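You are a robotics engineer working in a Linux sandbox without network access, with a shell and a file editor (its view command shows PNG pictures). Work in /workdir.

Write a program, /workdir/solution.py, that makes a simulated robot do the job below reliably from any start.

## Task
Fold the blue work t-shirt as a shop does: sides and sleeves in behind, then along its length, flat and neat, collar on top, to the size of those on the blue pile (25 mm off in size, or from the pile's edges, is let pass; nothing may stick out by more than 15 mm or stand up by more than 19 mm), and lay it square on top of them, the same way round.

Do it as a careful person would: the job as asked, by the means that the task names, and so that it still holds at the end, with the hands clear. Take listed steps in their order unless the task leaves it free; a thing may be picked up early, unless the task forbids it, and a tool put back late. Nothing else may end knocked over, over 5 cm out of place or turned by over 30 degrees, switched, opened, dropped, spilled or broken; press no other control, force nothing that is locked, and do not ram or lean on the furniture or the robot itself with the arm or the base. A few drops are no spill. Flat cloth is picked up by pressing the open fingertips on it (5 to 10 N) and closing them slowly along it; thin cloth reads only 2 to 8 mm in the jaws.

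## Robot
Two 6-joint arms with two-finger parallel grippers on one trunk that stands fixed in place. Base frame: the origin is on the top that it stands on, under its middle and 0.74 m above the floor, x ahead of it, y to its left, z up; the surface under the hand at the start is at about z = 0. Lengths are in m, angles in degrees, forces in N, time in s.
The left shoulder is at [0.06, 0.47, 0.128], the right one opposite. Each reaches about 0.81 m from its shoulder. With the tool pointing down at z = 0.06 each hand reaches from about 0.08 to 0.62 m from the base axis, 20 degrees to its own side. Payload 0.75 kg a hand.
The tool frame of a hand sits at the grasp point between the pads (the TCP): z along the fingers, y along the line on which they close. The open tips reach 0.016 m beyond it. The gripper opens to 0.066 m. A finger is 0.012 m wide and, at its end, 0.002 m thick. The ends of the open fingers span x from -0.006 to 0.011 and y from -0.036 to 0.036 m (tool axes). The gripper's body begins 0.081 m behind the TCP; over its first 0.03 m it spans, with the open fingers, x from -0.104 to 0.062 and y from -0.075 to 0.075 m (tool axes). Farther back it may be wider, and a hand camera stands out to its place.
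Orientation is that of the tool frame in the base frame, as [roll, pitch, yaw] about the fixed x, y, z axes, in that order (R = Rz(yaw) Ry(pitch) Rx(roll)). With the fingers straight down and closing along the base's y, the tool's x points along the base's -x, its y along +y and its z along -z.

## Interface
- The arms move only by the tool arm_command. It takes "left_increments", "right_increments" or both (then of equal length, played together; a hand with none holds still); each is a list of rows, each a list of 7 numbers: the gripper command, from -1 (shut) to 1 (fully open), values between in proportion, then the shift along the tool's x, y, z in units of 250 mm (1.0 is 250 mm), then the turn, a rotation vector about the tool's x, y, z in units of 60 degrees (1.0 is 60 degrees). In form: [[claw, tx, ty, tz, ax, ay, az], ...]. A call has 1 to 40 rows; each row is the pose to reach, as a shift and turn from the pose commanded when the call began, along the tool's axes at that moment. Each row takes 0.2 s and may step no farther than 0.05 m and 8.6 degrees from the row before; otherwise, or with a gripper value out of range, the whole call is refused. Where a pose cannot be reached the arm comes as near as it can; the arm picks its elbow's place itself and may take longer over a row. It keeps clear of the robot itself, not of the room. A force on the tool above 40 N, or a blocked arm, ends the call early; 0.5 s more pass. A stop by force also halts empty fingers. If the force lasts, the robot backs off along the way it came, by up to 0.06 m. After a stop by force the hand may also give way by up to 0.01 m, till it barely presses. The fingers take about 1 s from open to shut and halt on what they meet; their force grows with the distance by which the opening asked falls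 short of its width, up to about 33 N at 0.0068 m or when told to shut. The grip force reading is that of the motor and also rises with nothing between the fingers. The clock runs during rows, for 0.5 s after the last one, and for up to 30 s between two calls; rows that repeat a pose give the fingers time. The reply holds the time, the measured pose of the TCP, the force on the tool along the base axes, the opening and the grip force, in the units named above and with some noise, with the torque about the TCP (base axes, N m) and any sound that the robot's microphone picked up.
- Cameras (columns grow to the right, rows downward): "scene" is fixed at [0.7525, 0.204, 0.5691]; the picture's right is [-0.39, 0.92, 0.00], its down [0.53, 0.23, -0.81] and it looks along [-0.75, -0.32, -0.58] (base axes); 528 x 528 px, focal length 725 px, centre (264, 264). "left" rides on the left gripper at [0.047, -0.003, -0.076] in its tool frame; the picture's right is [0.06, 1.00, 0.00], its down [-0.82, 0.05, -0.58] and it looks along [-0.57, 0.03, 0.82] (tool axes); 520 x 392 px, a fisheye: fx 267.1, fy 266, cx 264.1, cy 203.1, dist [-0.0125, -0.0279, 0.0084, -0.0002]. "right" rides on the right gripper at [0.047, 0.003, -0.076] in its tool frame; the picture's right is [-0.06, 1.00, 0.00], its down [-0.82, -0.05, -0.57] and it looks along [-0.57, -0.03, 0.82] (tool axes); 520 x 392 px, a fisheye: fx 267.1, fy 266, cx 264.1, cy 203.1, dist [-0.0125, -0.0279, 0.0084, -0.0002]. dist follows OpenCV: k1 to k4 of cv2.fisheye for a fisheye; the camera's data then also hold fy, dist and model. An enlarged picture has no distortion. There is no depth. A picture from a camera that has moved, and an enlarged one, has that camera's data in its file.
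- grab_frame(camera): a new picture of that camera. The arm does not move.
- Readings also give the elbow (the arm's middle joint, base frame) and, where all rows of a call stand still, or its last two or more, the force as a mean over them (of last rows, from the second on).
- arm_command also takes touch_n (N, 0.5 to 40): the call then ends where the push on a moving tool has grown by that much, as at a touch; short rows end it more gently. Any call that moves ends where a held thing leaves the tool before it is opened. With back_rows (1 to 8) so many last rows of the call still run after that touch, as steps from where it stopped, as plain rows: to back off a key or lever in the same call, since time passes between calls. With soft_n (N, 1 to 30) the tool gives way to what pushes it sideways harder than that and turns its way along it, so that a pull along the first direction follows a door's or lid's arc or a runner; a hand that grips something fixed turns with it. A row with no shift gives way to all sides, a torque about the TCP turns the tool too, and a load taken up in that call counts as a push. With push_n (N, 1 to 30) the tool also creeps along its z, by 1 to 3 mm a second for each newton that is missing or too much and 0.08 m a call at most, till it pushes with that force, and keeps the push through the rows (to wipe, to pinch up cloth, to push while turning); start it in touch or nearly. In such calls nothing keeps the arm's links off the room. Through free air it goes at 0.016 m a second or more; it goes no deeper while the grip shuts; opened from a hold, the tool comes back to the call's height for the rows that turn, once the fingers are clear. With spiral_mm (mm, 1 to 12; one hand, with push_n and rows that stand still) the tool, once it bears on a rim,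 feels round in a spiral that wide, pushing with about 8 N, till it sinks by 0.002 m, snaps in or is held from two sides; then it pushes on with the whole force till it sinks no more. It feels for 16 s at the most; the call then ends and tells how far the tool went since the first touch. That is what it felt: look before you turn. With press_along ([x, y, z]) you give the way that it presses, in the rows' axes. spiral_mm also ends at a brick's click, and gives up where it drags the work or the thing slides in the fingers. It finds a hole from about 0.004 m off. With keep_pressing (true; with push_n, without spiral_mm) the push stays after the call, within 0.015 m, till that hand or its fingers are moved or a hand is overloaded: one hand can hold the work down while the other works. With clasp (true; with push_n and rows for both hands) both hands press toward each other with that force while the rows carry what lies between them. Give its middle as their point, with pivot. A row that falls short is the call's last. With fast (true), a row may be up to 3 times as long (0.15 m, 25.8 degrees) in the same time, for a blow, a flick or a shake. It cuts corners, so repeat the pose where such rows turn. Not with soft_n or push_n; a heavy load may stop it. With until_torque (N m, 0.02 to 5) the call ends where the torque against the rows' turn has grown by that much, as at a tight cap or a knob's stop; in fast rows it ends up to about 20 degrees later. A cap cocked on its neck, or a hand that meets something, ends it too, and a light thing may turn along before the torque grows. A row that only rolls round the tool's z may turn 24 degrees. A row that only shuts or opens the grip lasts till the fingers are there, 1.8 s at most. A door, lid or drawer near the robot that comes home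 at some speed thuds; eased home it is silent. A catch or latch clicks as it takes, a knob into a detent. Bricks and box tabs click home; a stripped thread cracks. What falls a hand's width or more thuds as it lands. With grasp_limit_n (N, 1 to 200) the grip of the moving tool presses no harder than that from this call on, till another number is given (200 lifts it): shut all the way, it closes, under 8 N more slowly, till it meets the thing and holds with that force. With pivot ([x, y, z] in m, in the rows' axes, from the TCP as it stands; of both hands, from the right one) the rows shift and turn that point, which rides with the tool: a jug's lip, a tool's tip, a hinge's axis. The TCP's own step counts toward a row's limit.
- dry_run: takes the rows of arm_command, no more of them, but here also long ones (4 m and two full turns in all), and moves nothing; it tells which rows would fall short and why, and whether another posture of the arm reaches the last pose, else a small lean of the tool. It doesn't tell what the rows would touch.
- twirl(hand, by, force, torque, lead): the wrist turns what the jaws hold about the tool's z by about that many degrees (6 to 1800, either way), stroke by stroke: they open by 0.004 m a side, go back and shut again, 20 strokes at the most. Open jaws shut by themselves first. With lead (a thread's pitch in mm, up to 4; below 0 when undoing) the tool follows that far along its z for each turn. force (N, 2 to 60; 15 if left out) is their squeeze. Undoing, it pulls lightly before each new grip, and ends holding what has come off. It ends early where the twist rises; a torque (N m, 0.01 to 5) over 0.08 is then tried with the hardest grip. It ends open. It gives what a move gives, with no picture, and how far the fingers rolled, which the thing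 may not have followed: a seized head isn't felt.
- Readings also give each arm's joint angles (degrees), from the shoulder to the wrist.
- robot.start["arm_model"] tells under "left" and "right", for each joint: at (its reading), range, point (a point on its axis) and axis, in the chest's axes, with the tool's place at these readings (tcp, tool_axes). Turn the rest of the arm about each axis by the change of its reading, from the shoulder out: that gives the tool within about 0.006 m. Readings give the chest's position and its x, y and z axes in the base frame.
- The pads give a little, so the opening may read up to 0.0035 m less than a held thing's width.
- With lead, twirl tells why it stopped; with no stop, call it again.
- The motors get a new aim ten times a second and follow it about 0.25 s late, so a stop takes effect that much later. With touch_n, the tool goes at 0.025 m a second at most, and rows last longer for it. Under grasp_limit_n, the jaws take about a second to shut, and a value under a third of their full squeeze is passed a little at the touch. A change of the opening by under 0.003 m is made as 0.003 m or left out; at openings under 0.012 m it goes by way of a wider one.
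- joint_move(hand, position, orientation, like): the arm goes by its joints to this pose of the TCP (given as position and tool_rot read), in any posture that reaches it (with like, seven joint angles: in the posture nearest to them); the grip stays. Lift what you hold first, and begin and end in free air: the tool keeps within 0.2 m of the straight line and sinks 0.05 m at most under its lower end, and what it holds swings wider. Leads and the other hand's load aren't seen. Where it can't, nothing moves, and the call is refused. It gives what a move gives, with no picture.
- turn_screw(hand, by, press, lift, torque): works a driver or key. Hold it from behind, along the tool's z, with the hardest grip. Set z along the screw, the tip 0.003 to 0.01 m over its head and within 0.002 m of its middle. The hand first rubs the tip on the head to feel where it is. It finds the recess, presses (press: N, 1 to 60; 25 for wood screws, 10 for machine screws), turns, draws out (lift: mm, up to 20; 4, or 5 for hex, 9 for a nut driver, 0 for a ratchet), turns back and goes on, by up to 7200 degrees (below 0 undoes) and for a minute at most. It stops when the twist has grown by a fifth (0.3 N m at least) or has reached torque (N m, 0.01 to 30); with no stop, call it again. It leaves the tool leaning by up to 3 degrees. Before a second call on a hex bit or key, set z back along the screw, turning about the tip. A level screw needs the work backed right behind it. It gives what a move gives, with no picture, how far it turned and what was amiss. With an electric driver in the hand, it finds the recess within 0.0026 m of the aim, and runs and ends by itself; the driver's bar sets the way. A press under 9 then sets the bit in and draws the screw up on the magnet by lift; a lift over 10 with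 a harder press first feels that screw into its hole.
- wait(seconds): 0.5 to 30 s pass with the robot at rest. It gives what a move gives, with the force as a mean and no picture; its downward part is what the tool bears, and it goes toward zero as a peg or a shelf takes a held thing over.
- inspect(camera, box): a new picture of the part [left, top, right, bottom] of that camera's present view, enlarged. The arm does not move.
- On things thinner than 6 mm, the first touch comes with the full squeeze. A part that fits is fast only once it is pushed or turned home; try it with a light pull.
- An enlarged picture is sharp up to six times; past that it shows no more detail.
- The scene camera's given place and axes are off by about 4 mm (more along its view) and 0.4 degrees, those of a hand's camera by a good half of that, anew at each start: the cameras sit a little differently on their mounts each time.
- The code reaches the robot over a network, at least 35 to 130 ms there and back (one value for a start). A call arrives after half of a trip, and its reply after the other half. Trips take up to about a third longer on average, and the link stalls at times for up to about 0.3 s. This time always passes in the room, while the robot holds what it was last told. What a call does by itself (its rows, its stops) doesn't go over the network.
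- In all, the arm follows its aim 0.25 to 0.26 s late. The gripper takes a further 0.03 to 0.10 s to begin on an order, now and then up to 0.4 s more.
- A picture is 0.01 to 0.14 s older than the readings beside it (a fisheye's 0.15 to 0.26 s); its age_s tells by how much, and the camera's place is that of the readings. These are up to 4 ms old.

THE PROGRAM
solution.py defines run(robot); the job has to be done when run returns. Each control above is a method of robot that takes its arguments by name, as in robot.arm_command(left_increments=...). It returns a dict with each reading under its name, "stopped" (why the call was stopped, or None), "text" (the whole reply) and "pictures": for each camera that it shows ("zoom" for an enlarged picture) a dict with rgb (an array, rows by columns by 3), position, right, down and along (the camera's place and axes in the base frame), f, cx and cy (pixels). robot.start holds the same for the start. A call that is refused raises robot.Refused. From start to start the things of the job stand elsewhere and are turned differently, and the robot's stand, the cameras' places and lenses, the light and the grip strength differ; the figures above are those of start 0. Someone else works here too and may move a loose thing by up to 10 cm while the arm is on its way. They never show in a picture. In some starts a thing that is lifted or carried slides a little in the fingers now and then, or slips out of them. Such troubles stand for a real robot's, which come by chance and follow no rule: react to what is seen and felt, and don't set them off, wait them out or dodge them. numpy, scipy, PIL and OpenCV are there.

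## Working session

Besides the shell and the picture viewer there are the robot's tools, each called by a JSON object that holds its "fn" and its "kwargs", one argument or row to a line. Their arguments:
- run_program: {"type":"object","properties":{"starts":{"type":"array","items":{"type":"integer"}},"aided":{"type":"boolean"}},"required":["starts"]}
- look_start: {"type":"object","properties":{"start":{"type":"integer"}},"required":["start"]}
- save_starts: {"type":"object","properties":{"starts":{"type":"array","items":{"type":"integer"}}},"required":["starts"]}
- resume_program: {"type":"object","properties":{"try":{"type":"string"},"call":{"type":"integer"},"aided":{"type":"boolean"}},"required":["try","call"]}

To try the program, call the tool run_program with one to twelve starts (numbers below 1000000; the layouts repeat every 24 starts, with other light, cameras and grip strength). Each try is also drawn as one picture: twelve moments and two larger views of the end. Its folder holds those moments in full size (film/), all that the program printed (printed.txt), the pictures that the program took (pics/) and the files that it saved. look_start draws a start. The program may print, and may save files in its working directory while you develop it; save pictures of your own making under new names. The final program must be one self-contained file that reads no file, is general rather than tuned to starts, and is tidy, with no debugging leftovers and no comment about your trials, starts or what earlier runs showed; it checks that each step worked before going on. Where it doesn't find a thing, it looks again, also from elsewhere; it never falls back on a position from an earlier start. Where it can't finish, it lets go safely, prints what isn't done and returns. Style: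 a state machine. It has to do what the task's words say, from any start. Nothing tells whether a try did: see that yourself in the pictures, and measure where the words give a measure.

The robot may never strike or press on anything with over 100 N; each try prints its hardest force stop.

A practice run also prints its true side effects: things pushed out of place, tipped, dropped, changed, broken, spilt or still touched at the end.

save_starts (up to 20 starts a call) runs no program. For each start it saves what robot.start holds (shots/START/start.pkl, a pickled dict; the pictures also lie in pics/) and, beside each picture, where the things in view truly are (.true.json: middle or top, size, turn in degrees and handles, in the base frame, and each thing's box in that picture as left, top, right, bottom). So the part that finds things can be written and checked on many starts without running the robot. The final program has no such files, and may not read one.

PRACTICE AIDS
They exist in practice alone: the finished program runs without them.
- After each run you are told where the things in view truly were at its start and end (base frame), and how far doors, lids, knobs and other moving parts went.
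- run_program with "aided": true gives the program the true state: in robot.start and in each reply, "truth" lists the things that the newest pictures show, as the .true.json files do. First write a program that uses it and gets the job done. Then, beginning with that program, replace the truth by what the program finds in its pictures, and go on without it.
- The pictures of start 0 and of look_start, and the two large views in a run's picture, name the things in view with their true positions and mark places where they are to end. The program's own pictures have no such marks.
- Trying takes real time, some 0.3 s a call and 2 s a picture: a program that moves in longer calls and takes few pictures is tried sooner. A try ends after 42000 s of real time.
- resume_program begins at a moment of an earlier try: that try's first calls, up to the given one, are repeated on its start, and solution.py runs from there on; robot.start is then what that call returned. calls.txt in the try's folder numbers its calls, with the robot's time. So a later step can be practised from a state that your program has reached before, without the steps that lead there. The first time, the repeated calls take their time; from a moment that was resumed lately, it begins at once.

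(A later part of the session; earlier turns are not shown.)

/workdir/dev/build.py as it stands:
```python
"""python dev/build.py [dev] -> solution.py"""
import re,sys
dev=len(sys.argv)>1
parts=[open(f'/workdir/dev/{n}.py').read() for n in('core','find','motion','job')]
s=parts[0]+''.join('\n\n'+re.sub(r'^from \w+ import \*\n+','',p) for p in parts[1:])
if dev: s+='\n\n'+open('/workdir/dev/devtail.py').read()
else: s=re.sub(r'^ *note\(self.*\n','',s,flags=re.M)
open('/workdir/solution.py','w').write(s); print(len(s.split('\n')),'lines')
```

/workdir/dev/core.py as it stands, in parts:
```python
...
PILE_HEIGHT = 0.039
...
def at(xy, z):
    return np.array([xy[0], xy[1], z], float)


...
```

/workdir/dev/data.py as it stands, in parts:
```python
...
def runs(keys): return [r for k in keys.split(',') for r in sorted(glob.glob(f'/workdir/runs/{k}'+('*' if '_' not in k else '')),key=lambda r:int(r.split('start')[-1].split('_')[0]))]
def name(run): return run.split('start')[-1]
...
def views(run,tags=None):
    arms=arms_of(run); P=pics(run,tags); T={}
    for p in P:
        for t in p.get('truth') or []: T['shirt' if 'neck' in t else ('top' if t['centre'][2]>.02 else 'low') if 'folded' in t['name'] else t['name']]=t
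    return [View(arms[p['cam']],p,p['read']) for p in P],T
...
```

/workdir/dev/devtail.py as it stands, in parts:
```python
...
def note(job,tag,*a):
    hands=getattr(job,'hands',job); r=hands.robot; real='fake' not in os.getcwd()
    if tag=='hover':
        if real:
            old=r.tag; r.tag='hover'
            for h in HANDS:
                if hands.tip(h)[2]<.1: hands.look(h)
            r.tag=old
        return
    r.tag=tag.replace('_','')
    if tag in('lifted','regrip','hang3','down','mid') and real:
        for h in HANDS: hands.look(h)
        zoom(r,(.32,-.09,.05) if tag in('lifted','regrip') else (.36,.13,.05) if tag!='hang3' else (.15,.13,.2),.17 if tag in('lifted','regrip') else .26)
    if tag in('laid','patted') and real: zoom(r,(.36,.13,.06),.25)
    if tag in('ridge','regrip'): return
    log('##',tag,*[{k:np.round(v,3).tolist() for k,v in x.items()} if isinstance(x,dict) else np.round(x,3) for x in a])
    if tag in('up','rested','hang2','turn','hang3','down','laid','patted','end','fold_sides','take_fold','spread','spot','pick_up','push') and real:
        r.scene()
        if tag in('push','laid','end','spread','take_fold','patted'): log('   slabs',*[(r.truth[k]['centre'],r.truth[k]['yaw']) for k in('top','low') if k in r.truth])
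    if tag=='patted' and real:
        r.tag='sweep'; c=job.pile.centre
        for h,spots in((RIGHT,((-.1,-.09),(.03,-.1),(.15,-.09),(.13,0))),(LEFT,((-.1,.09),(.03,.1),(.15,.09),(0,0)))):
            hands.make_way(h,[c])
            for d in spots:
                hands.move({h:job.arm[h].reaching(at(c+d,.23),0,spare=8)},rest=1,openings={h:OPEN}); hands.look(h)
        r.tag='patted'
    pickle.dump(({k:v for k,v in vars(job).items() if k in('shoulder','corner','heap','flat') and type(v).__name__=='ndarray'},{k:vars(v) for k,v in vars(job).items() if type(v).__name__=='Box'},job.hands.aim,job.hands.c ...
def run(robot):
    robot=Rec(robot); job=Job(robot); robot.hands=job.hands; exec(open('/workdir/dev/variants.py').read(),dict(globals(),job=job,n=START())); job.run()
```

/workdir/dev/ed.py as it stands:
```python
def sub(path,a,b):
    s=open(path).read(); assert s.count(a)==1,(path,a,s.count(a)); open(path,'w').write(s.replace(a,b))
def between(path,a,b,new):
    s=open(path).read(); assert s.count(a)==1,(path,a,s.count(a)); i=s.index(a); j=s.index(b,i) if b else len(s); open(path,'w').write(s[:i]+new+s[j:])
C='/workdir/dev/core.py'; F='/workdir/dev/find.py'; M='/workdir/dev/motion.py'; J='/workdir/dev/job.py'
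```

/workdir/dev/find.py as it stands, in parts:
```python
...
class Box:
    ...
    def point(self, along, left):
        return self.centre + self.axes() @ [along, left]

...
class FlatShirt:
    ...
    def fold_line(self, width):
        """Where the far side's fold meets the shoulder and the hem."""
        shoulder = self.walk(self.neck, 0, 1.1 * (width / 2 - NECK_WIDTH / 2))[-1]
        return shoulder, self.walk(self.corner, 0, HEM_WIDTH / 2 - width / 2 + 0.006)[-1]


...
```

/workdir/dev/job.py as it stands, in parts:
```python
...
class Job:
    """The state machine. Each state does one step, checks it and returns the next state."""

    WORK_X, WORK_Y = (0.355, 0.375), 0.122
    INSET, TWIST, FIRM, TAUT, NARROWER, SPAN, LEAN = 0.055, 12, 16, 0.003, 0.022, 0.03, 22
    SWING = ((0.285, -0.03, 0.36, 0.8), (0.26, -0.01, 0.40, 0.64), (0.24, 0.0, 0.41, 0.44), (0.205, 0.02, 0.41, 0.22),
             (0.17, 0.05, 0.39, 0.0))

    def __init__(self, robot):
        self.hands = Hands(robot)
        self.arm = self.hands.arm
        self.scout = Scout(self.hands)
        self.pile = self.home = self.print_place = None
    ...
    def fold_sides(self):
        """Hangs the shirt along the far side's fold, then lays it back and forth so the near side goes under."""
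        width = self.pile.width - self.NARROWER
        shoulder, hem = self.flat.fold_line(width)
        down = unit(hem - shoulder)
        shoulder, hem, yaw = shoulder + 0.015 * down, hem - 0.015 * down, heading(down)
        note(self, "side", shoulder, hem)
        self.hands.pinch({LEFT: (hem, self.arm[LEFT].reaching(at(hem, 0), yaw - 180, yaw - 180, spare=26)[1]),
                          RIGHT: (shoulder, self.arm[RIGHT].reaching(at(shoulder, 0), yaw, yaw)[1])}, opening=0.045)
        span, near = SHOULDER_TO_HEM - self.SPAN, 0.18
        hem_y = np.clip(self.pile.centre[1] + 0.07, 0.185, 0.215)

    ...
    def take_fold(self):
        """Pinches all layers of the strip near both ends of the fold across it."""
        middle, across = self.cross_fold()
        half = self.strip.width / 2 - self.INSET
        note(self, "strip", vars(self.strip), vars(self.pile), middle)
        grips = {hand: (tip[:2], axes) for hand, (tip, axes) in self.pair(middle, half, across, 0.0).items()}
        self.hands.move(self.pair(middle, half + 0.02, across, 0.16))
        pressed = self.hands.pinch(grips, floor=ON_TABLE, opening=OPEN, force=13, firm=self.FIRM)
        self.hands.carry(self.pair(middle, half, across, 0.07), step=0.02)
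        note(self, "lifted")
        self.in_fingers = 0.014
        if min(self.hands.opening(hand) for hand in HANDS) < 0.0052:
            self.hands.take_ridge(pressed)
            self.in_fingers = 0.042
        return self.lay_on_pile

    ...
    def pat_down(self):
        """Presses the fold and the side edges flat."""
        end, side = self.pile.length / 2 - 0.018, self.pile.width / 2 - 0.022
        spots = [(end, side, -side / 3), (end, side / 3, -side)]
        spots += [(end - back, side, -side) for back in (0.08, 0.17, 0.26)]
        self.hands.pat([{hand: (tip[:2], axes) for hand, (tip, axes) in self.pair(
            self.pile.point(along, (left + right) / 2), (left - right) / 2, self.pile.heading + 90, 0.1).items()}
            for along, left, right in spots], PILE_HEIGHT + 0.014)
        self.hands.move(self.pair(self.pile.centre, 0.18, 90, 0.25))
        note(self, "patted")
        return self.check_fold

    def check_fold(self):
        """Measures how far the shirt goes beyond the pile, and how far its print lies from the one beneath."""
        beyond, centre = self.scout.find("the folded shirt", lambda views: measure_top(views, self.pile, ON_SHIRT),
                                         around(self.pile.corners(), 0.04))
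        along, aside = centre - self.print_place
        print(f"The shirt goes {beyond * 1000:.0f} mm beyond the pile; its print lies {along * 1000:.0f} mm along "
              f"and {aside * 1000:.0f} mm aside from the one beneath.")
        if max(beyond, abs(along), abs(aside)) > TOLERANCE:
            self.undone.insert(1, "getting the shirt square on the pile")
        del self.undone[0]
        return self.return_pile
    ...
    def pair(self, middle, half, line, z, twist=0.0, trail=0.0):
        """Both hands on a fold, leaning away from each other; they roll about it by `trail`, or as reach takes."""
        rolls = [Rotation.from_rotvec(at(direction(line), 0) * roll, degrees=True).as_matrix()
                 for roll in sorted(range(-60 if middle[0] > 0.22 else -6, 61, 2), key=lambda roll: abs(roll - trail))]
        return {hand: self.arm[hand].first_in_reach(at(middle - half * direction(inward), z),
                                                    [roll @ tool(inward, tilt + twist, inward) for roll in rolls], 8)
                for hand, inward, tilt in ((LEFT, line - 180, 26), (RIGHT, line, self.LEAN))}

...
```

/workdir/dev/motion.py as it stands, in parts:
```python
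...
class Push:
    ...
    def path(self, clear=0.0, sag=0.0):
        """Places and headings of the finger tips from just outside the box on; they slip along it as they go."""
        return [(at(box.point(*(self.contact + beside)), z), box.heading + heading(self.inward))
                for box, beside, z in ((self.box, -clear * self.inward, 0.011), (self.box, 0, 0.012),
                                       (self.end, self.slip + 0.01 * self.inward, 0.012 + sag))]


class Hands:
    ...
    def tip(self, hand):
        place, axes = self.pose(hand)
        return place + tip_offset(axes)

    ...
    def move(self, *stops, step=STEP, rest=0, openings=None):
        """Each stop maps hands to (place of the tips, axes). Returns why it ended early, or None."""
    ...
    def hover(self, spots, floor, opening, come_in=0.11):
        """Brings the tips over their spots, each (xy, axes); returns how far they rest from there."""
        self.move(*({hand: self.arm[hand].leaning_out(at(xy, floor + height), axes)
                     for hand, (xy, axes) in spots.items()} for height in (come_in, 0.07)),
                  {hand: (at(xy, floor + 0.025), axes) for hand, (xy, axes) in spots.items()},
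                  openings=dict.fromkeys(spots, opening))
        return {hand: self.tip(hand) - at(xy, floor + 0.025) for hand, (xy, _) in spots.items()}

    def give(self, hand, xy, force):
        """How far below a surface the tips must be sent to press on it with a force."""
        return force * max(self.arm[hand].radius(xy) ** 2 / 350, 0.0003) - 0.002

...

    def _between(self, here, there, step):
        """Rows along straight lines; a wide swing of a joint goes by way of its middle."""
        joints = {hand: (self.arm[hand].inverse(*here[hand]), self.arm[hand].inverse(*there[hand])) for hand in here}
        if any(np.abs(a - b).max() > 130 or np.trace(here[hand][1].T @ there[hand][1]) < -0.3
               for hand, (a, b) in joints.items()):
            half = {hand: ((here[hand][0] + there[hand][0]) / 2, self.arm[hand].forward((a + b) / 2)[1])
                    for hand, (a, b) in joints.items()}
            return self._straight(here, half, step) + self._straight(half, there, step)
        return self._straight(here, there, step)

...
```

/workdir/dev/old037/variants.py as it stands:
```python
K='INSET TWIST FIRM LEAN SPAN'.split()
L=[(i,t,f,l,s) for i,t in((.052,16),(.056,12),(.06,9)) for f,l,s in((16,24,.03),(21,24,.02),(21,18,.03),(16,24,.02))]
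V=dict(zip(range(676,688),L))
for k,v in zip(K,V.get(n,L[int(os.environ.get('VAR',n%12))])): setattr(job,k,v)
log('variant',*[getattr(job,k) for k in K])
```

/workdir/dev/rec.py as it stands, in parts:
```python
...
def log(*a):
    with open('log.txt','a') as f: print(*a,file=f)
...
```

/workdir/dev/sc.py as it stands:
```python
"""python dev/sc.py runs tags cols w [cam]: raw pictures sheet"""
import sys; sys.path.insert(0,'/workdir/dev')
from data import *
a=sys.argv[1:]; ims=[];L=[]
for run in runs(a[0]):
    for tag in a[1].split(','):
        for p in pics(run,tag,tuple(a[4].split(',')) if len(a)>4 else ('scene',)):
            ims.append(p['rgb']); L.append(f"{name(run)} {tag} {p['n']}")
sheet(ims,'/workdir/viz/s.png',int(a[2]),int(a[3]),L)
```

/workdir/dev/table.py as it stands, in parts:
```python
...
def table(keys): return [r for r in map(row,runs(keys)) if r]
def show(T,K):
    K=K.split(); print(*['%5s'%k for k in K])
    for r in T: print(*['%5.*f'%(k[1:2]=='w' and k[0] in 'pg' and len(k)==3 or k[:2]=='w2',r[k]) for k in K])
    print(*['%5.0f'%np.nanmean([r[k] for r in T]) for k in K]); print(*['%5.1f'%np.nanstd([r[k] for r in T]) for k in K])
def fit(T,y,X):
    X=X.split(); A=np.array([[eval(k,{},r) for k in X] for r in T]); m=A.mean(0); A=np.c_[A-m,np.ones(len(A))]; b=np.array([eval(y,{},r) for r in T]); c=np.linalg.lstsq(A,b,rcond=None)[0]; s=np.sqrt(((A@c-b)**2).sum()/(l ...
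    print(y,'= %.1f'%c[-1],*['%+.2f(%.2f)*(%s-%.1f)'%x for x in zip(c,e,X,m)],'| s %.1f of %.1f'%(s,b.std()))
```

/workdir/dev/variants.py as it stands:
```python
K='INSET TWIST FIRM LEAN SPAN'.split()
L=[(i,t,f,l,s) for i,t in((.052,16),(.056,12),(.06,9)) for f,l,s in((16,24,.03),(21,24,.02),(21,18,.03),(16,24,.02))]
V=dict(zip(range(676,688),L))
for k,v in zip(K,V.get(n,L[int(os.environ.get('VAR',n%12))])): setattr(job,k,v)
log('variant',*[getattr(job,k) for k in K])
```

View /workdir/viz/s.png

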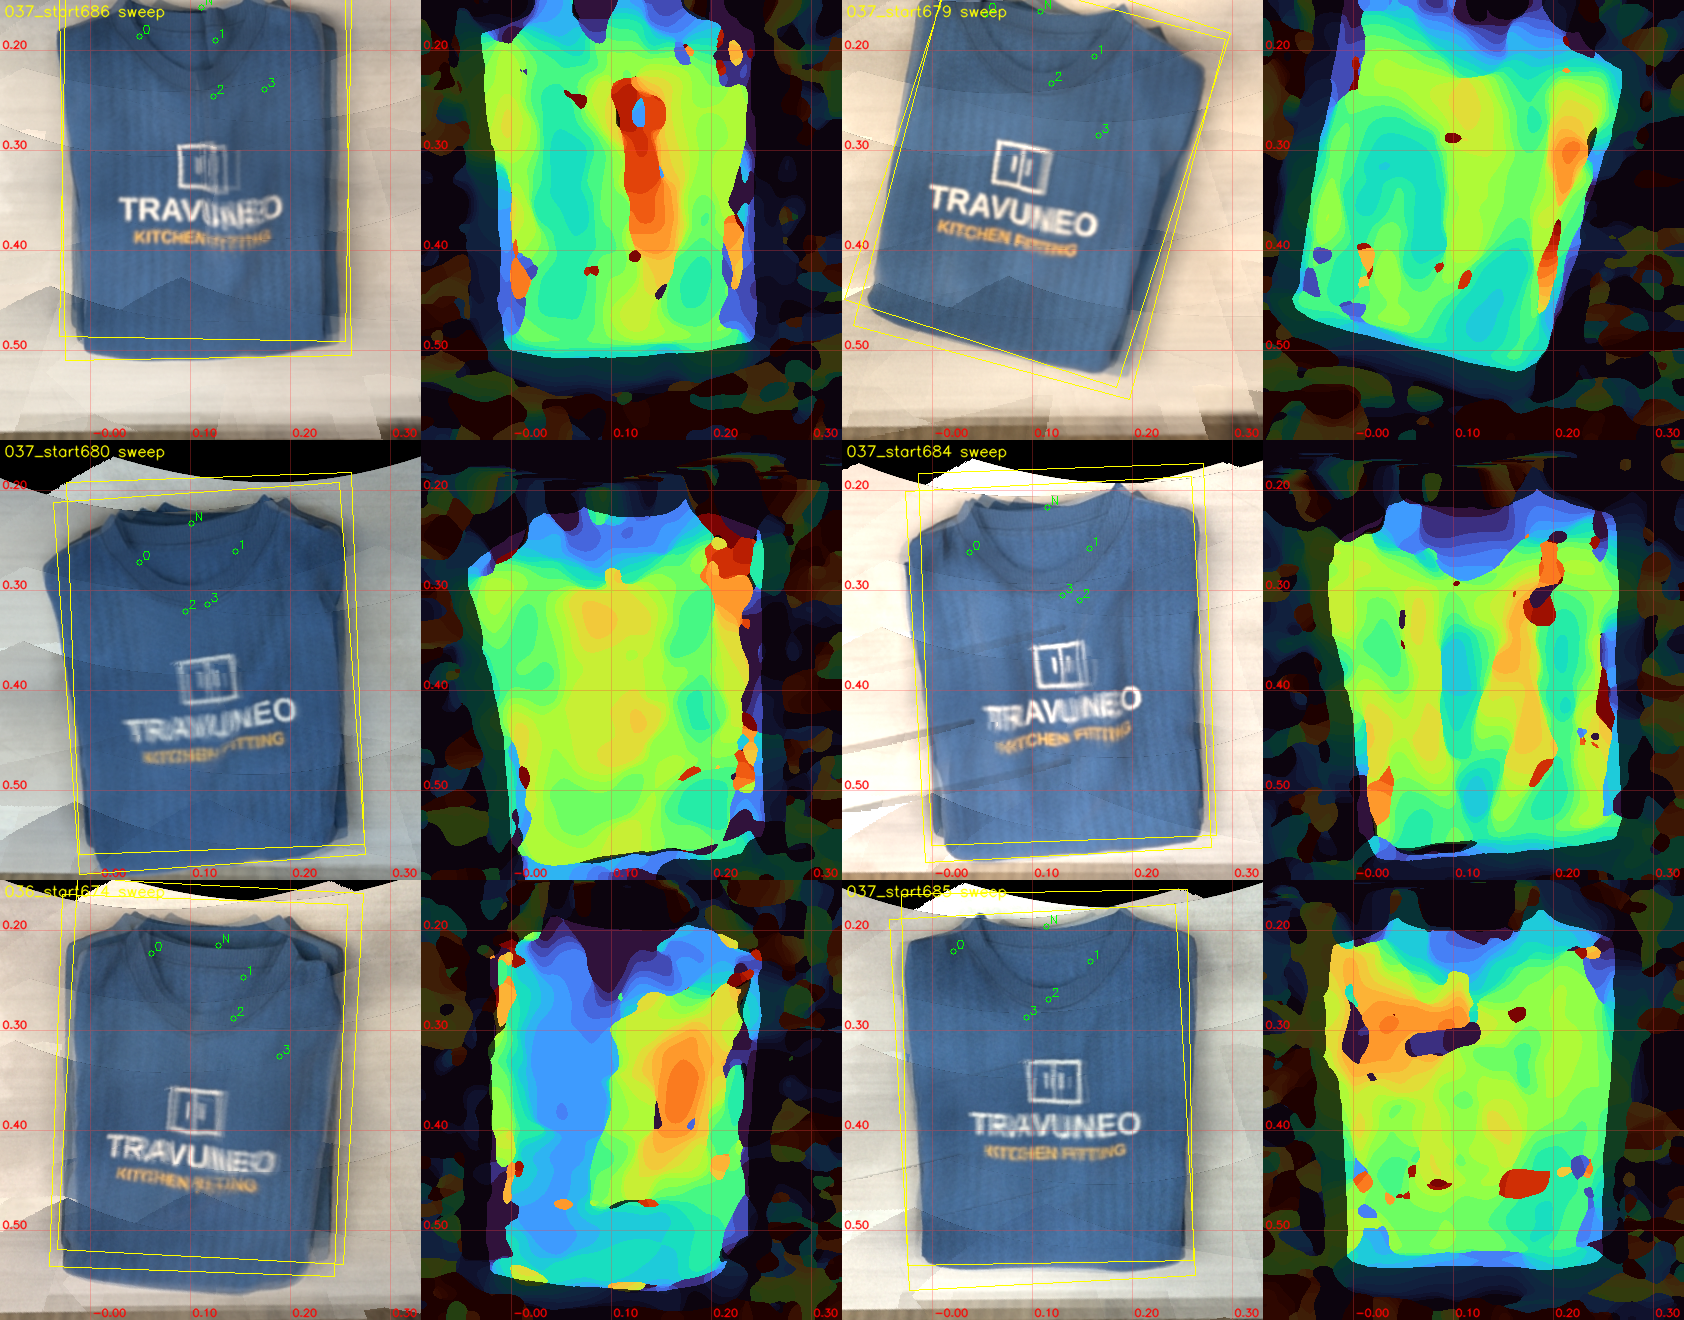

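```bash
cd /workdir && for r in runs/037_start679* runs/035_start655* runs/035_start659* runs/037_start683*; do echo $r; grep -E "## (pile|push|plan|take_corner|strip|end)|slabs" $r/log.txt | cut -c1-250; done; cat dev/fake2.py | head -80
```

```text
runs/037_start679
## pile {'centre': [0.295, 0.237], 'heading': -7.806, 'length': 0.345, 'width': 0.275} -0.812
## push [0.296 0.236] -7.815 [0.355 0.122] 0
   slabs ([0.292, 0.234, 0.029], 81.0) ([0.276, 0.234, 0.009], 79.0)
## plan [0.331 0.121] -15.276
## take_corner
   slabs ([0.332, 0.107, 0.029], 75.0) ([0.316, 0.105, 0.009], 72.0)
   slabs ([0.332, 0.107, 0.029], 75.0) ([0.316, 0.105, 0.009], 72.0)
## strip {'centre': [0.328, -0.314], 'heading': 90.742, 'length': 0.345, 'width': 0.254} {'centre': [0.333, 0.099], 'heading': -14.811, 'length': 0.345, 'width': 0.275} [ 0.325 -0.124]
   slabs ([0.332, 0.107, 0.029], 75.0) ([0.316, 0.105, 0.009], 72.0)
   slabs ([0.332, 0.107, 0.029], 75.0) ([0.316, 0.105, 0.009], 72.0)
## push [0.333 0.099] -14.811 [0.295 0.237] 8.0
   slabs ([0.332, 0.107, 0.029], 75.0) ([0.316, 0.105, 0.009], 72.0)
## plan [0.308 0.239] 6.233
## push [0.313 0.216] 16.497 [0.295 0.237] 8.0
   slabs ([0.308, 0.222, 0.029], 103.0) ([0.293, 0.21, 0.009], 99.0)
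## plan [0.295 0.237] 8.104
## end
   slabs ([0.303, 0.238, 0.029], 93.0) ([0.287, 0.229, 0.009], 91.0)
runs/035_start655
## pile {'centre': [0.299, 0.237], 'heading': -7.988, 'length': 0.344, 'width': 0.276} -0.814
## push [0.298 0.236] -8.118 [0.355 0.122] 0
   slabs ([0.292, 0.234, 0.029], 81.0) ([0.276, 0.234, 0.009], 79.0)
## plan [0.333 0.121] -14.691
   slabs ([0.329, 0.108, 0.029], 75.0) ([0.313, 0.109, 0.009], 72.0)
   slabs ([0.329, 0.108, 0.029], 75.0) ([0.313, 0.109, 0.009], 72.0)
## strip {'centre': [0.339, -0.31], 'heading': 91.398, 'length': 0.344, 'width': 0.286} {'centre': [0.335, 0.106], 'heading': -17.324, 'length': 0.344, 'width': 0.276} [ 0.334 -0.12 ]
   slabs ([0.329, 0.108, 0.029], 75.0) ([0.313, 0.109, 0.009], 72.0)
   slabs ([0.329, 0.108, 0.029], 75.0) ([0.313, 0.109, 0.009], 72.0)
## push [0.335 0.106] -17.324 [0.299 0.237] 8.0
   slabs ([0.329, 0.108, 0.029], 75.0) ([0.313, 0.109, 0.009], 72.0)
## plan [0.319 0.225] -11.282
## push [0.34  0.222] -14.437 [0.299 0.237] 8.0
   slabs ([0.321, 0.227, 0.029], 80.0) ([0.304, 0.228, 0.009], 78.0)
## plan [0.336 0.246] -13.178
## push [0.342 0.244] -9.18 [0.299 0.237] 8.0
   slabs ([0.321, 0.248, 0.029], 84.0) ([0.303, 0.253, 0.009], 83.0)
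## plan [0.325 0.219] -1.996
## push [0.337 0.207] 3.617 [0.299 0.237] 8.0
   slabs ([0.312, 0.205, 0.029], 96.0) ([0.296, 0.198, 0.009], 94.0)
## plan [0.316 0.247] 5.901
## end
   slabs ([0.299, 0.235, 0.029], 100.0) ([0.283, 0.223, 0.009], 97.0)
runs/035_start659
## pile {'centre': [0.367, 0.308], 'heading': -19.191, 'length': 0.348, 'width': 0.277} -0.82
## push [0.37  0.309] -20.014 [0.37  0.122] 0
   slabs ([0.368, 0.313, 0.029], 71.0) ([0.354, 0.304, 0.009], 69.0)
## plan [0.37  0.122] -0.945
## push [0.385 0.131] 12.072 [0.375 0.106] 0
   slabs ([0.388, 0.131, 0.029], 103.0) ([0.368, 0.13, 0.009], 101.0)
## plan [0.379 0.105] 10.655
   slabs ([0.386, 0.106, 0.029], 101.0) ([0.365, 0.104, 0.009], 98.0)
   slabs ([0.386, 0.107, 0.029], 101.0) ([0.366, 0.104, 0.009], 98.0)
## strip {'centre': [0.337, -0.295], 'heading': 90.215, 'length': 0.348, 'width': 0.298} {'centre': [0.382, 0.108], 'heading': 7.783, 'length': 0.348, 'width': 0.277} [ 0.336 -0.103]
   slabs ([0.386, 0.107, 0.029], 101.0) ([0.366, 0.104, 0.009], 98.0)
   slabs ([0.386, 0.107, 0.029], 101.0) ([0.366, 0.104, 0.009], 98.0)
## push [0.382 0.108] 7.783 [0.367 0.308] -3.191
   slabs ([0.386, 0.107, 0.029], 101.0) ([0.366, 0.104, 0.009], 98.0)
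## plan [0.367 0.308] -2.41
## end
   slabs ([0.394, 0.317, 0.029], 81.0) ([0.367, 0.319, 0.009], 82.0)
runs/037_start683
## pile {'centre': [0.368, 0.307], 'heading': -19.354, 'length': 0.347, 'width': 0.276} -0.818
## push [0.371 0.309] -19.851 [0.371 0.122] 0
   slabs ([0.368, 0.313, 0.029], 71.0) ([0.354, 0.304, 0.009], 69.0)
## plan [0.371 0.122] 1.05
## take_corner
   slabs ([0.369, 0.119, 0.029], 98.0) ([0.348, 0.116, 0.009], 96.0)
   slabs ([0.369, 0.119, 0.029], 98.0) ([0.348, 0.116, 0.009], 96.0)
## strip {'centre': [0.325, -0.299], 'heading': 90.641, 'length': 0.347, 'width': 0.262} {'centre': [0.366, 0.116], 'heading': 6.865, 'length': 0.347, 'width': 0.276} [ 0.323 -0.108]
   slabs ([0.369, 0.119, 0.029], 98.0) ([0.348, 0.116, 0.009], 96.0)
   slabs ([0.369, 0.119, 0.029], 98.0) ([0.348, 0.116, 0.009], 96.0)
## push [0.366 0.116] 6.865 [0.368 0.307] -3.354
   slabs ([0.369, 0.119, 0.029], 98.0) ([0.348, 0.116, 0.009], 96.0)
## plan [0.368 0.307] -3.707
## end
   slabs ([0.378, 0.313, 0.029], 83.0) ([0.353, 0.322, 0.009], 84.0)
"""kinematic dry run with synthetic charts: python dev/fake2.py layouts"""
import sys,os,pickle,importlib.util,cv2,collections; sys.path.insert(0,'/workdir/dev')
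import numpy as np
from fake import Fake
from kin import *
W=pickle.load(open('/workdir/dev/worlds.pk','rb'))
def go(n):
    d=f'/tmp/fake_start{n}'; os.system(f'rm -rf {d}; mkdir {d}'); os.chdir(d)
    sp=importlib.util.spec_from_file_location('sol','/workdir/solution.py'); m=importlib.util.module_from_spec(sp); sp.loader.exec_module(m)
    w={'pile':m.Box(**W[n][0]),'shirt':W[n][1],'tag':''}; end=W[n][2]; Real=m.Chart; rng=np.random.default_rng(n+int(os.environ.get('SEED',0)))
    class Chart(Real):
        def __init__(s,views,z,grid=Real.GRID):
            s.grid=G=grid; M=np.zeros(G.xy.shape[:2],np.uint8); B=w['pile']; L,H=B.length/2,B.width/2
            pile=np.array([B.point(*p) for p in((L,H),(L,-H),(-L+.03,-H),(-L,-.075),(-L+.015,0),(-L,.075),(-L+.03,H))])
            for P in(pile,w['shirt']):
                if P is not None: cv2.fillPoly(M,[np.rint((np.array(P)-G.origin)/G.cell)[:,::-1].astype(np.int32)],1)
            s.share=M*1.; s.seen=M<9; s.dark=G.xy[...,1]<end
    m.Chart=Chart; m.Calibration.solve=lambda s:999; m.Hands.look=lambda s,h:w.__setitem__('looks',w.get('looks',0)+1)
    m.balance_colours=lambda v:0; m.corner_on_pile=lambda v,p,e:e; m.measure_top=lambda *a:(0,np.zeros(2))
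    note=m.note; times=[]
    def hook(job,tag,*a):
        if tag=='hover': return
        w['tag']=tag; y=w['pile'].centre[1]; times.append(f"{tag}:{f.r['time_s']:.0f}")
        if tag=='slide_heap': w['shirt']=w['shirt']+(lambda s:s)(m.unit(job.arm['left'].shoulder[:2]-job.corner)*(job.arm['left'].radius(job.corner)-.68))*np.clip((w['shirt'][:,1:]-job.shoulder[1])/.2,.25,1)
        if tag=='rested': w['shirt']=None
        if tag=='up': w['shirt']=np.array([(.57,0),(.55,-.56),(.36,-.65),(.29,-.625),(.18,-.62),(.17,0)])+[.01,y+.27]
        if tag=='plan': w['pile']=w['pile'].moved(a[0]+rng.normal(0,.008,2),a[1]+rng.normal(0,3))
        if tag=='hang2': w['shirt']=np.array([(.45,.01),(.45,-.625),(.40,-.66),(.33,-.645),(.26,-.66),(.195,-.625),(.195,.01)])+[0,np.clip(y+.07,.185,.225)]
        if tag=='hang3': w['shirt']=None
        note(job,tag,*a)
    m.note=hook
    f=Fake(218); out=[]; import builtins,fake
    fake.print=lambda *a:out.append(w['tag']+' '+' '.join(map(str,a)))
    cmd=f.arm_command; arm=m.Arm('left',f.start)
    def command(**k):
        f.track=[]; r=dict(cmd(**k),text='')
        E=[arm.shoulder+(m.rot_z(-q[0])@m.rot_y(q[1]+arm.CRANK))[:,2]*arm.UPPER for h,q,_,_ in f.track if h=='left' and q is not None]
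        e=max(E,key=lambda e:e[1]) if E else np.zeros(3)
        if e[1]>end+1.44-.095: out.append(f"{w['tag']} elbow {e.round(3)} wall {end+1.44:.2f}")
        if os.environ.get('TR') and w['tag'] in os.environ['TR'].split(','):
            for h,q,p,A in f.track: print(w['tag'],h,(p+m.tip_offset(A)).round(3),A[:,2].round(2),None if q is None else q.round())
        return r
    f.arm_command=command
    m.run(f); print('==',n,'time',f.r['time_s'],'calls',f.n,'looks',w['looks'],'pushes',open('log.txt').read().count('## plan'))
    if os.environ.get('T'): print(*times)
    for o in out[:int(os.environ.get('N',6))]: print('   ',o)
for n in sys.argv[1:]: go(int(n))
```

```bash
cd /workdir && cat > /tmp/t.py <<'E'
import sys; sys.path.insert(0,'/workdir/dev')
from table import *
T=table('036')+table('037')
show(T,'n W top far near sw mw shem zl zr xr span w2l w2r pw')
fit(T,'sw','zr'); fit(T,'sw','zr span far'); fit(T,'mw','zr zl span'); fit(T,'shem','zl span'); fit(T,'far','pw')
fit(T,'W','sw mw phalf twl+twr'); fit(T,'W','far near phalf twl+twr taut'); fit(T,'top','far near phalf twl+twr taut'); fit(T,'Ny','far-near gdz skew twl-twr il-ir'); fit(T,'L-R','far-near gdz skew twl-twr il-ir')
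for run in runs('037'):
    V,t=views(run,'up'); s=t['shirt']; N=np.array(s['neck']); oc=np.array(s['own_corners'])
    V,t=views(run,'turn'); s2=t['shirt']; N2=np.array(s2['neck']); oc2=np.array(s2['own_corners'])
    print(name(run),'flat tip3-N',(oc[3]-N)[:2],'strip rel N x',(oc2[:,0]-N2[0]),'y',(oc2[2:,1]-N2[1]))
E
python /tmp/t.py; python dev/sc.py 037 hang3 6 330 | tail -2
```

```text
    n     W   top   far  near    sw    mw  shem    zl    zr    xr  span   w2l   w2r    pw
  664   306    73   114   136   250   246   264   288   275   182   630   3.4   3.1   279
  665   322    72   110   132   242   254   263   280   271   182   630   3.7   3.2   276
  666   297    75   115   131   246   254   262   285   273   182   629   3.4   3.1   277
  667   320    77   142   127   269   266   270   286   277   184   627   3.4   3.1   279
  668   313    73   123   128   251   254   260   284   280   185   629   3.3   3.3   279
  669   308    73   129   138   267   252   280   293   284   186   630   3.0   3.5   287
  670   299    71   119   136   255   254   258   286   276   183   628   3.3   4.0   280
  671   299    72   115   138   253   250   258   282   273   180   627   3.2   3.2   278
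  673   296    76   107   144   251   252   266   285   274   180   629   3.0   3.3   277
  674   271    83   125   121   246   252   278   276   268   181   629   3.4   3.4   272
  675   278    78   114   131   245   248   252   276   269   180   623   4.7   3.5   274
  676   309    72   127   140   267   266   257   293   284   183   629   3.5   3.5   284
  677   327    70   136   142   278   276   268   294   288   182   640   3.7   3.3   288
  678   295    73   121   149   270   264   260   286   273   180   627   4.9   3.7   275
  679   293    80   120   137   257   254   252   279   271   182   637   3.4   4.3   275
  680   305    77   110   133   243   256   266   291   276   181   628   3.2   3.1   278
  681   294    74   125   133   258   264   266   288   280   183   640   3.5   3.4   280
  682   313    73   133   125   258   272   269   287   278   183   630   3.4   3.8   278
  683   304    73   109   142   251   262   274   283   272   181   637   4.1   3.4   276
  684   295    76   125   141   266   262   262   291   281   182   626   3.5   3.5   283
  685   293    74   116   137   253   268   262   280   273   181   636   3.2   3.2   275
  686   278    84   117   131   248   250   270   284   270   181   629   3.6   3.4   275
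  687   319    72   122   142   264   276   260   291   278   184   639   4.6   3.2   279
  676   301    75   121   135   256   259   264   286   276   182   631     4     3   278
  7.0  14.0   3.6   8.7   6.5   9.7   8.7   7.1   5.1   5.0   1.5   4.7   0.5   0.3   3.9
sw = 256.0 +1.44(0.29)*(zr-275.8) | s 6.8 of 9.7
sw = 256.0 +0.81(0.31)*(zr-275.8) +0.24(0.27)*(span-630.8) +0.54(0.17)*(far-120.6) | s 5.8 of 9.7
mw = 258.8 +0.66(0.60)*(zr-275.8) +0.10(0.57)*(zl-285.5) +0.84(0.31)*(span-630.8) | s 6.9 of 8.7
shem = 264.1 +0.28(0.30)*(zl-285.5) +0.15(0.33)*(span-630.8) | s 7.3 of 7.1
far = 120.6 +1.16(0.42)*(pw-278.4) | s 7.8 of 8.7
W = 301.5 +0.07(0.25)*(sw-256.0) -0.23(0.31)*(mw-258.8) +2.19(0.43)*(phalf-73.1) -0.63(0.23)*(twl+twr-20.3) | s 8.1 of 14.0
W = 301.5 -0.05(0.23)*(far-120.6) -0.08(0.25)*(near-135.4) +1.83(0.33)*(phalf-73.1) -0.70(0.20)*(twl+twr-20.3) +2.15(0.78)*(taut-2.6) | s 7.0 of 14.0
top = 74.8 +0.03(0.09)*(far-120.6) -0.17(0.10)*(near-135.4) -0.34(0.13)*(phalf-73.1) +0.16(0.08)*(twl+twr-20.3) -0.23(0.31)*(taut-2.6) | s 2.8 of 3.6
Ny = 3.8 +0.05(0.27)*(far-near--14.8) -3.57(1.68)*(gdz-5.2) -2.91(1.36)*(skew--10.1) +3.23(1.39)*(twl-twr-2.9) +0.63(1.12)*(il-ir-5.7) | s 14.3 of 15.6
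L-R = 1.9 +0.28(0.32)*(far-near--14.8) -1.52(2.02)*(gdz-5.2) -1.00(1.63)*(skew--10.1) +2.31(1.67)*(twl-twr-2.9) +1.48(1.34)*(il-ir-5.7) | s 17.1 of 16.5
676 flat tip3-N [0.25  0.117] strip rel N x [ 0.034 -0.026  0.029 -0.074] y [0.139 0.126]
677 flat tip3-N [0.275 0.118] strip rel N x [ 0.043 -0.039  0.027 -0.067] y [0.136 0.129]
678 flat tip3-N [0.228 0.137] strip rel N x [ 0.025 -0.042  0.028 -0.1  ] y [0.125 0.13 ]
679 flat tip3-N [0.256 0.1  ] strip rel N x [ 0.023 -0.026  0.029 -0.093] y [0.132 0.131]
680 flat tip3-N [0.253 0.12 ] strip rel N x [ 0.032 -0.047  0.043 -0.037] y [0.145 0.124]
681 flat tip3-N [0.231 0.105] strip rel N x [ 0.028 -0.049  0.016 -0.07 ] y [0.141 0.122]
682 flat tip3-N [0.269 0.113] strip rel N x [ 0.039 -0.045  0.028 -0.053] y [0.139 0.118]
683 flat tip3-N [0.222 0.141] strip rel N x [ 0.03  -0.065  0.036 -0.075] y [0.152 0.136]
684 flat tip3-N [0.262 0.142] strip rel N x [ 0.042 -0.028  0.016 -0.06 ] y [0.141 0.128]
685 flat tip3-N [0.24  0.137] strip rel N x [ 0.035 -0.034  0.031 -0.033] y [0.138 0.124]
686 flat tip3-N [0.226 0.145] strip rel N x [ 0.035 -0.051  0.04  -0.102] y [0.15  0.128]
687 flat tip3-N [0.231 0.119] strip rel N x [ 0.025 -0.041  0.017 -0.076] y [0.142 0.13 ]
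```

View /workdir/viz/s.png

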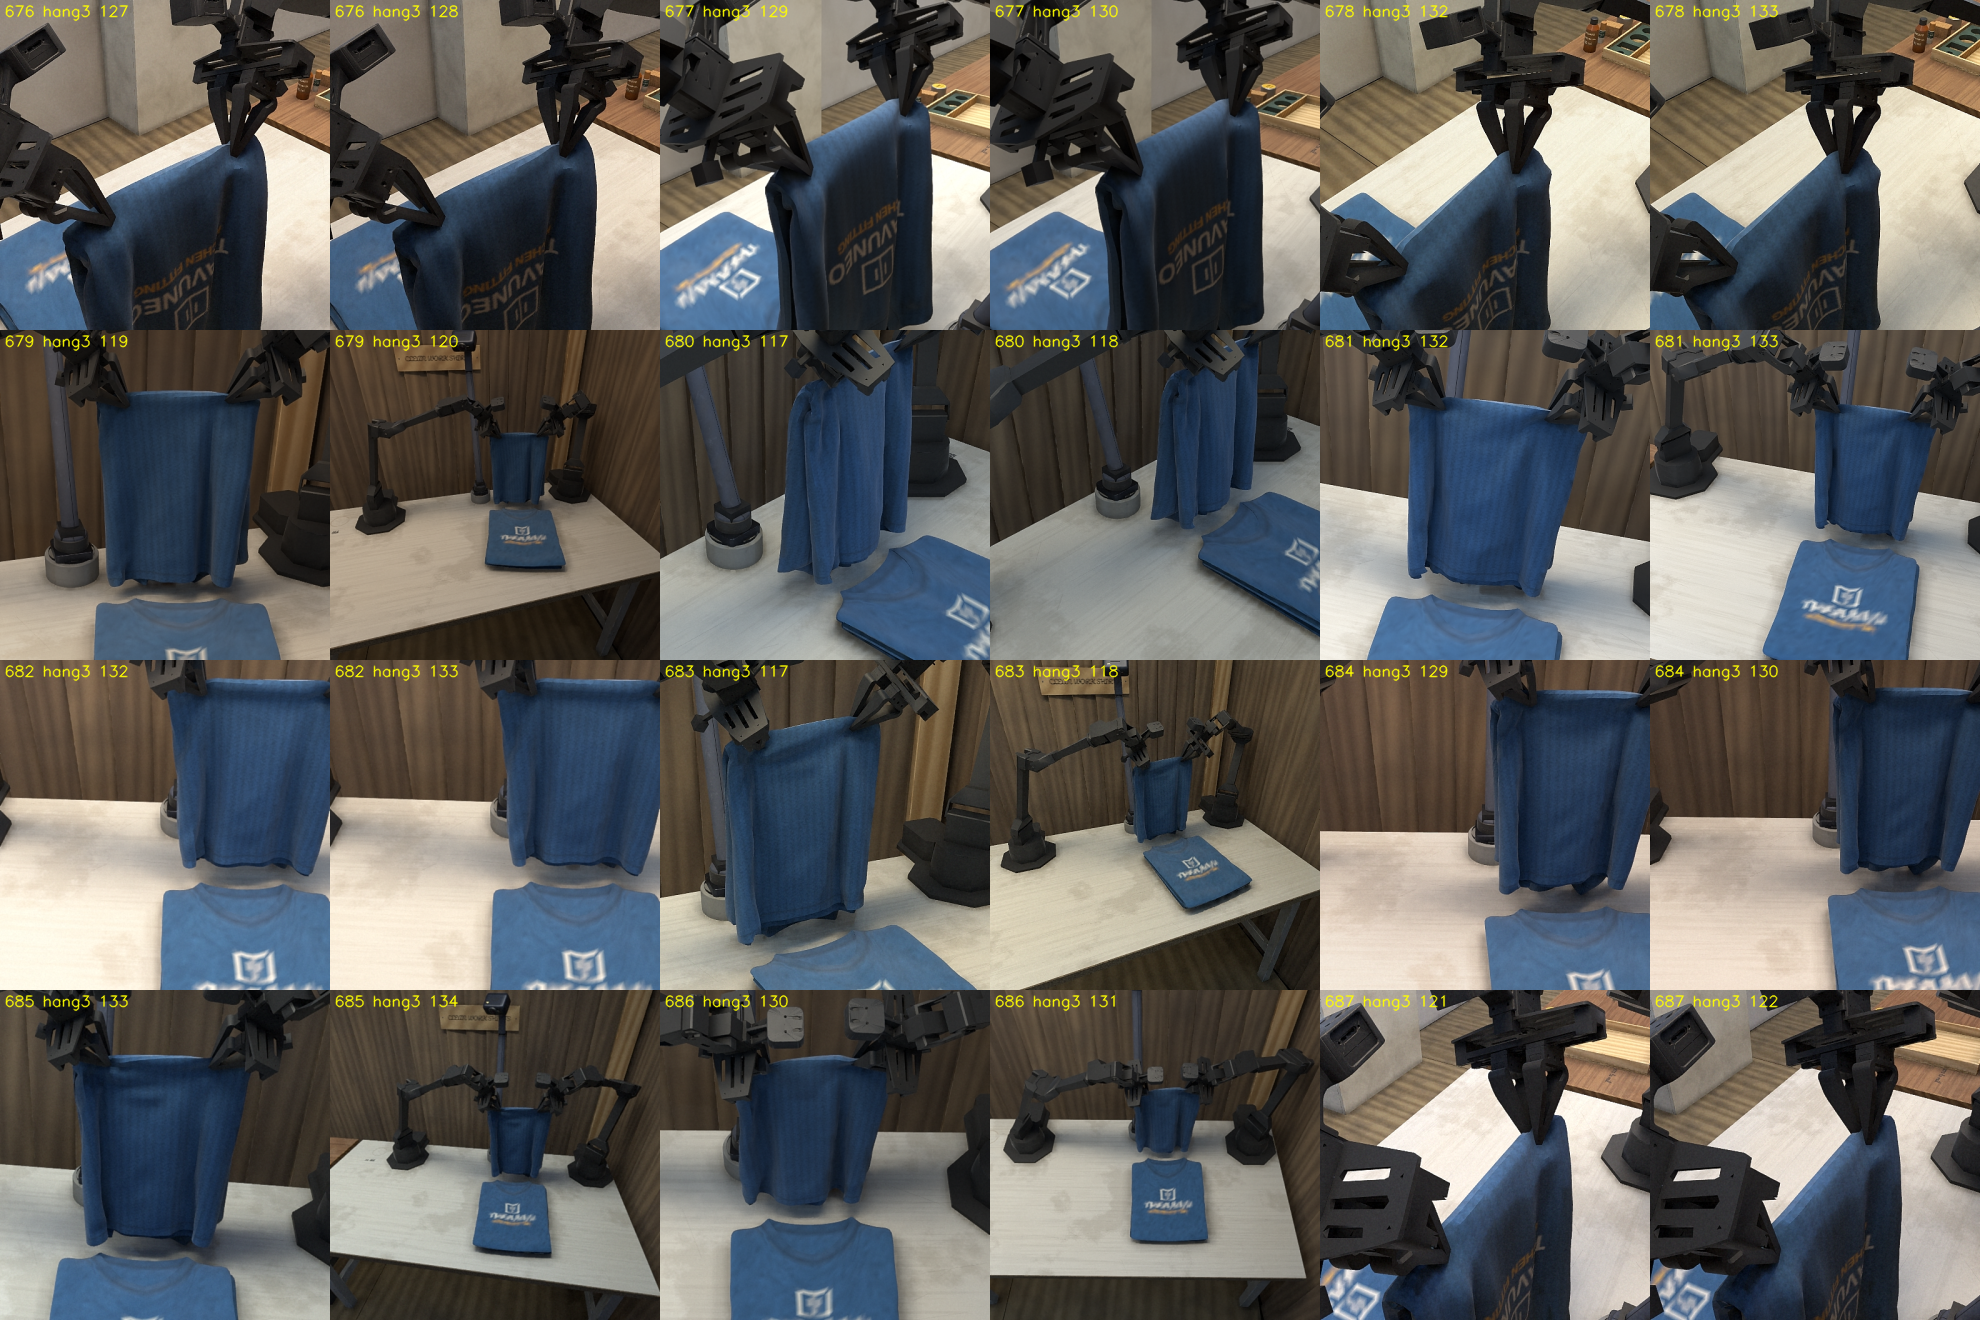

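```bash
cd /workdir && cat > /tmp/e.py <<'E'
import sys; sys.path.insert(0,'/workdir/dev')
from ed import *
sub(J,"INSET, TWIST, FIRM, TAUT, NARROWER, SPAN, LEAN = 0.055, 12, 16, 0.003, 0.022, 0.03, 22","HALF, TWIST, FIRM, TAUT, WIDTH, SPAN, LEAN = 0.07, 9, 21, 0.003, 0.265, 0.024, 21")
sub(J,"width = self.pile.width - self.NARROWER","width = self.WIDTH")
sub(J,"self.flat.fold_line(width)","self.flat.fold_line(width + 0.008)")
sub(J,"half = self.strip.width / 2 - self.INSET","half = self.HALF")
sub(J,'''        note(self, "patted")
        return self.check_fold
''','''        note(self, "patted")
        return self.smooth

    def smooth(self):
        def spots(back, half):
            return {hand: (tip[:2], axes) for hand, (tip, axes) in self.pair(
                self.pile.point(self.pile.length / 2 - back, 0), half, self.pile.heading + 90, 0.1, 4).items()}

        self.hands.stroke([(spots(back, 0.068), spots(back, 0.083)) for back in (0.11, 0.19, 0.27)], PILE_HEIGHT + 0.014, 7)
        self.hands.move(self.pair(self.pile.centre, 0.18, 90, 0.25))
        note(self, "smoothed")
        return self.check_fold
''')
sub(M,'''    def _between(self''','''    def stroke(self, strokes, floor, force=9):
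        off = self.hover(strokes[0][0], floor + 0.02, 0.04)
        self.move(*({hand: (at(xy, floor + (0.04 if lifted else -self.give(hand, xy, force))) - off[hand], axes)
                     for hand, (xy, axes) in ends[end].items()} for ends in strokes
                    for end, lifted in ((0, 1), (0, 0), (0, 0), (1, 0), (1, 0), (1, 1))))

    def _between(self''')
D='/workdir/dev/devtail.py'
sub(D,"if tag=='patted' and real:\n        r.tag='sweep';","if tag in('patted','smoothed') and real:\n        r.tag='sweep' if tag=='patted' else 'after';")
sub(D,"        r.tag='patted'\n","        r.tag='checking'; hands.move(job.pair(c,.18,90,.25))\n")
sub(D,"'laid','patted','end','fold_sides'","'laid','patted','smoothed','end','fold_sides'")
sub(D,"'take_fold','patted'): log","'take_fold','patted','smoothed'): log")
sub(D,"if tag in('lifted','regrip','hang3','down','mid') and real:","if tag in('regrip','hang3','mid') and real:")
open('/workdir/dev/variants.py','w').write('''K='WIDTH HALF TWIST'.split()
L=[(w,h,t) for w in(.258,.268,.278) for h,t in((.065,5),(.065,11),(.072,5),(.072,13))]
V=dict(zip(range(688,700),L))
for k,v in zip(K,V.get(n,L[int(os.environ.get('VAR',n%12))])): setattr(job,k,v)
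job.LEAN=24 if job.HALF<.07 else 20
log('variant',*[getattr(job,k) for k in K])
''')
E
python /tmp/e.py && python dev/build.py dev && time python dev/fake2.py 0 1 2 3 17 19 21 22 23 2>&1 | tail -40
```

```text
1438 lines
The shirt goes 0 mm beyond the pile; its print lies 0 mm along and 0 mm aside from the one beneath.
Done.
== 0 time 188.8 calls 83 looks 45 pushes 3
The shirt goes 0 mm beyond the pile; its print lies 0 mm along and 0 mm aside from the one beneath.
Done.
== 1 time 212.4 calls 95 looks 49 pushes 4
The shirt goes 0 mm beyond the pile; its print lies 0 mm along and 0 mm aside from the one beneath.
Done.
== 2 time 185.2 calls 85 looks 47 pushes 2
The shirt goes 0 mm beyond the pile; its print lies 0 mm along and 0 mm aside from the one beneath.
Done.
== 3 time 191.8 calls 84 looks 46 pushes 2
The shirt goes 0 mm beyond the pile; its print lies 0 mm along and 0 mm aside from the one beneath.
Done.
== 17 time 196.4 calls 85 looks 49 pushes 2
The shirt goes 0 mm beyond the pile; its print lies 0 mm along and 0 mm aside from the one beneath.
Done.
== 19 time 182.0 calls 81 looks 41 pushes 3
The shirt goes 0 mm beyond the pile; its print lies 0 mm along and 0 mm aside from the one beneath.
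Done.
== 21 time 205.6 calls 88 looks 48 pushes 4
The shirt goes 0 mm beyond the pile; its print lies 0 mm along and 0 mm aside from the one beneath.
Done.
== 22 time 207.2 calls 88 looks 46 pushes 4
The shirt goes 0 mm beyond the pile; its print lies 0 mm along and 0 mm aside from the one beneath.
Done.
== 23 time 186.0 calls 84 looks 47 pushes 2
real	0m25.762s
user	0m22.972s
sys	0m0.679s
```

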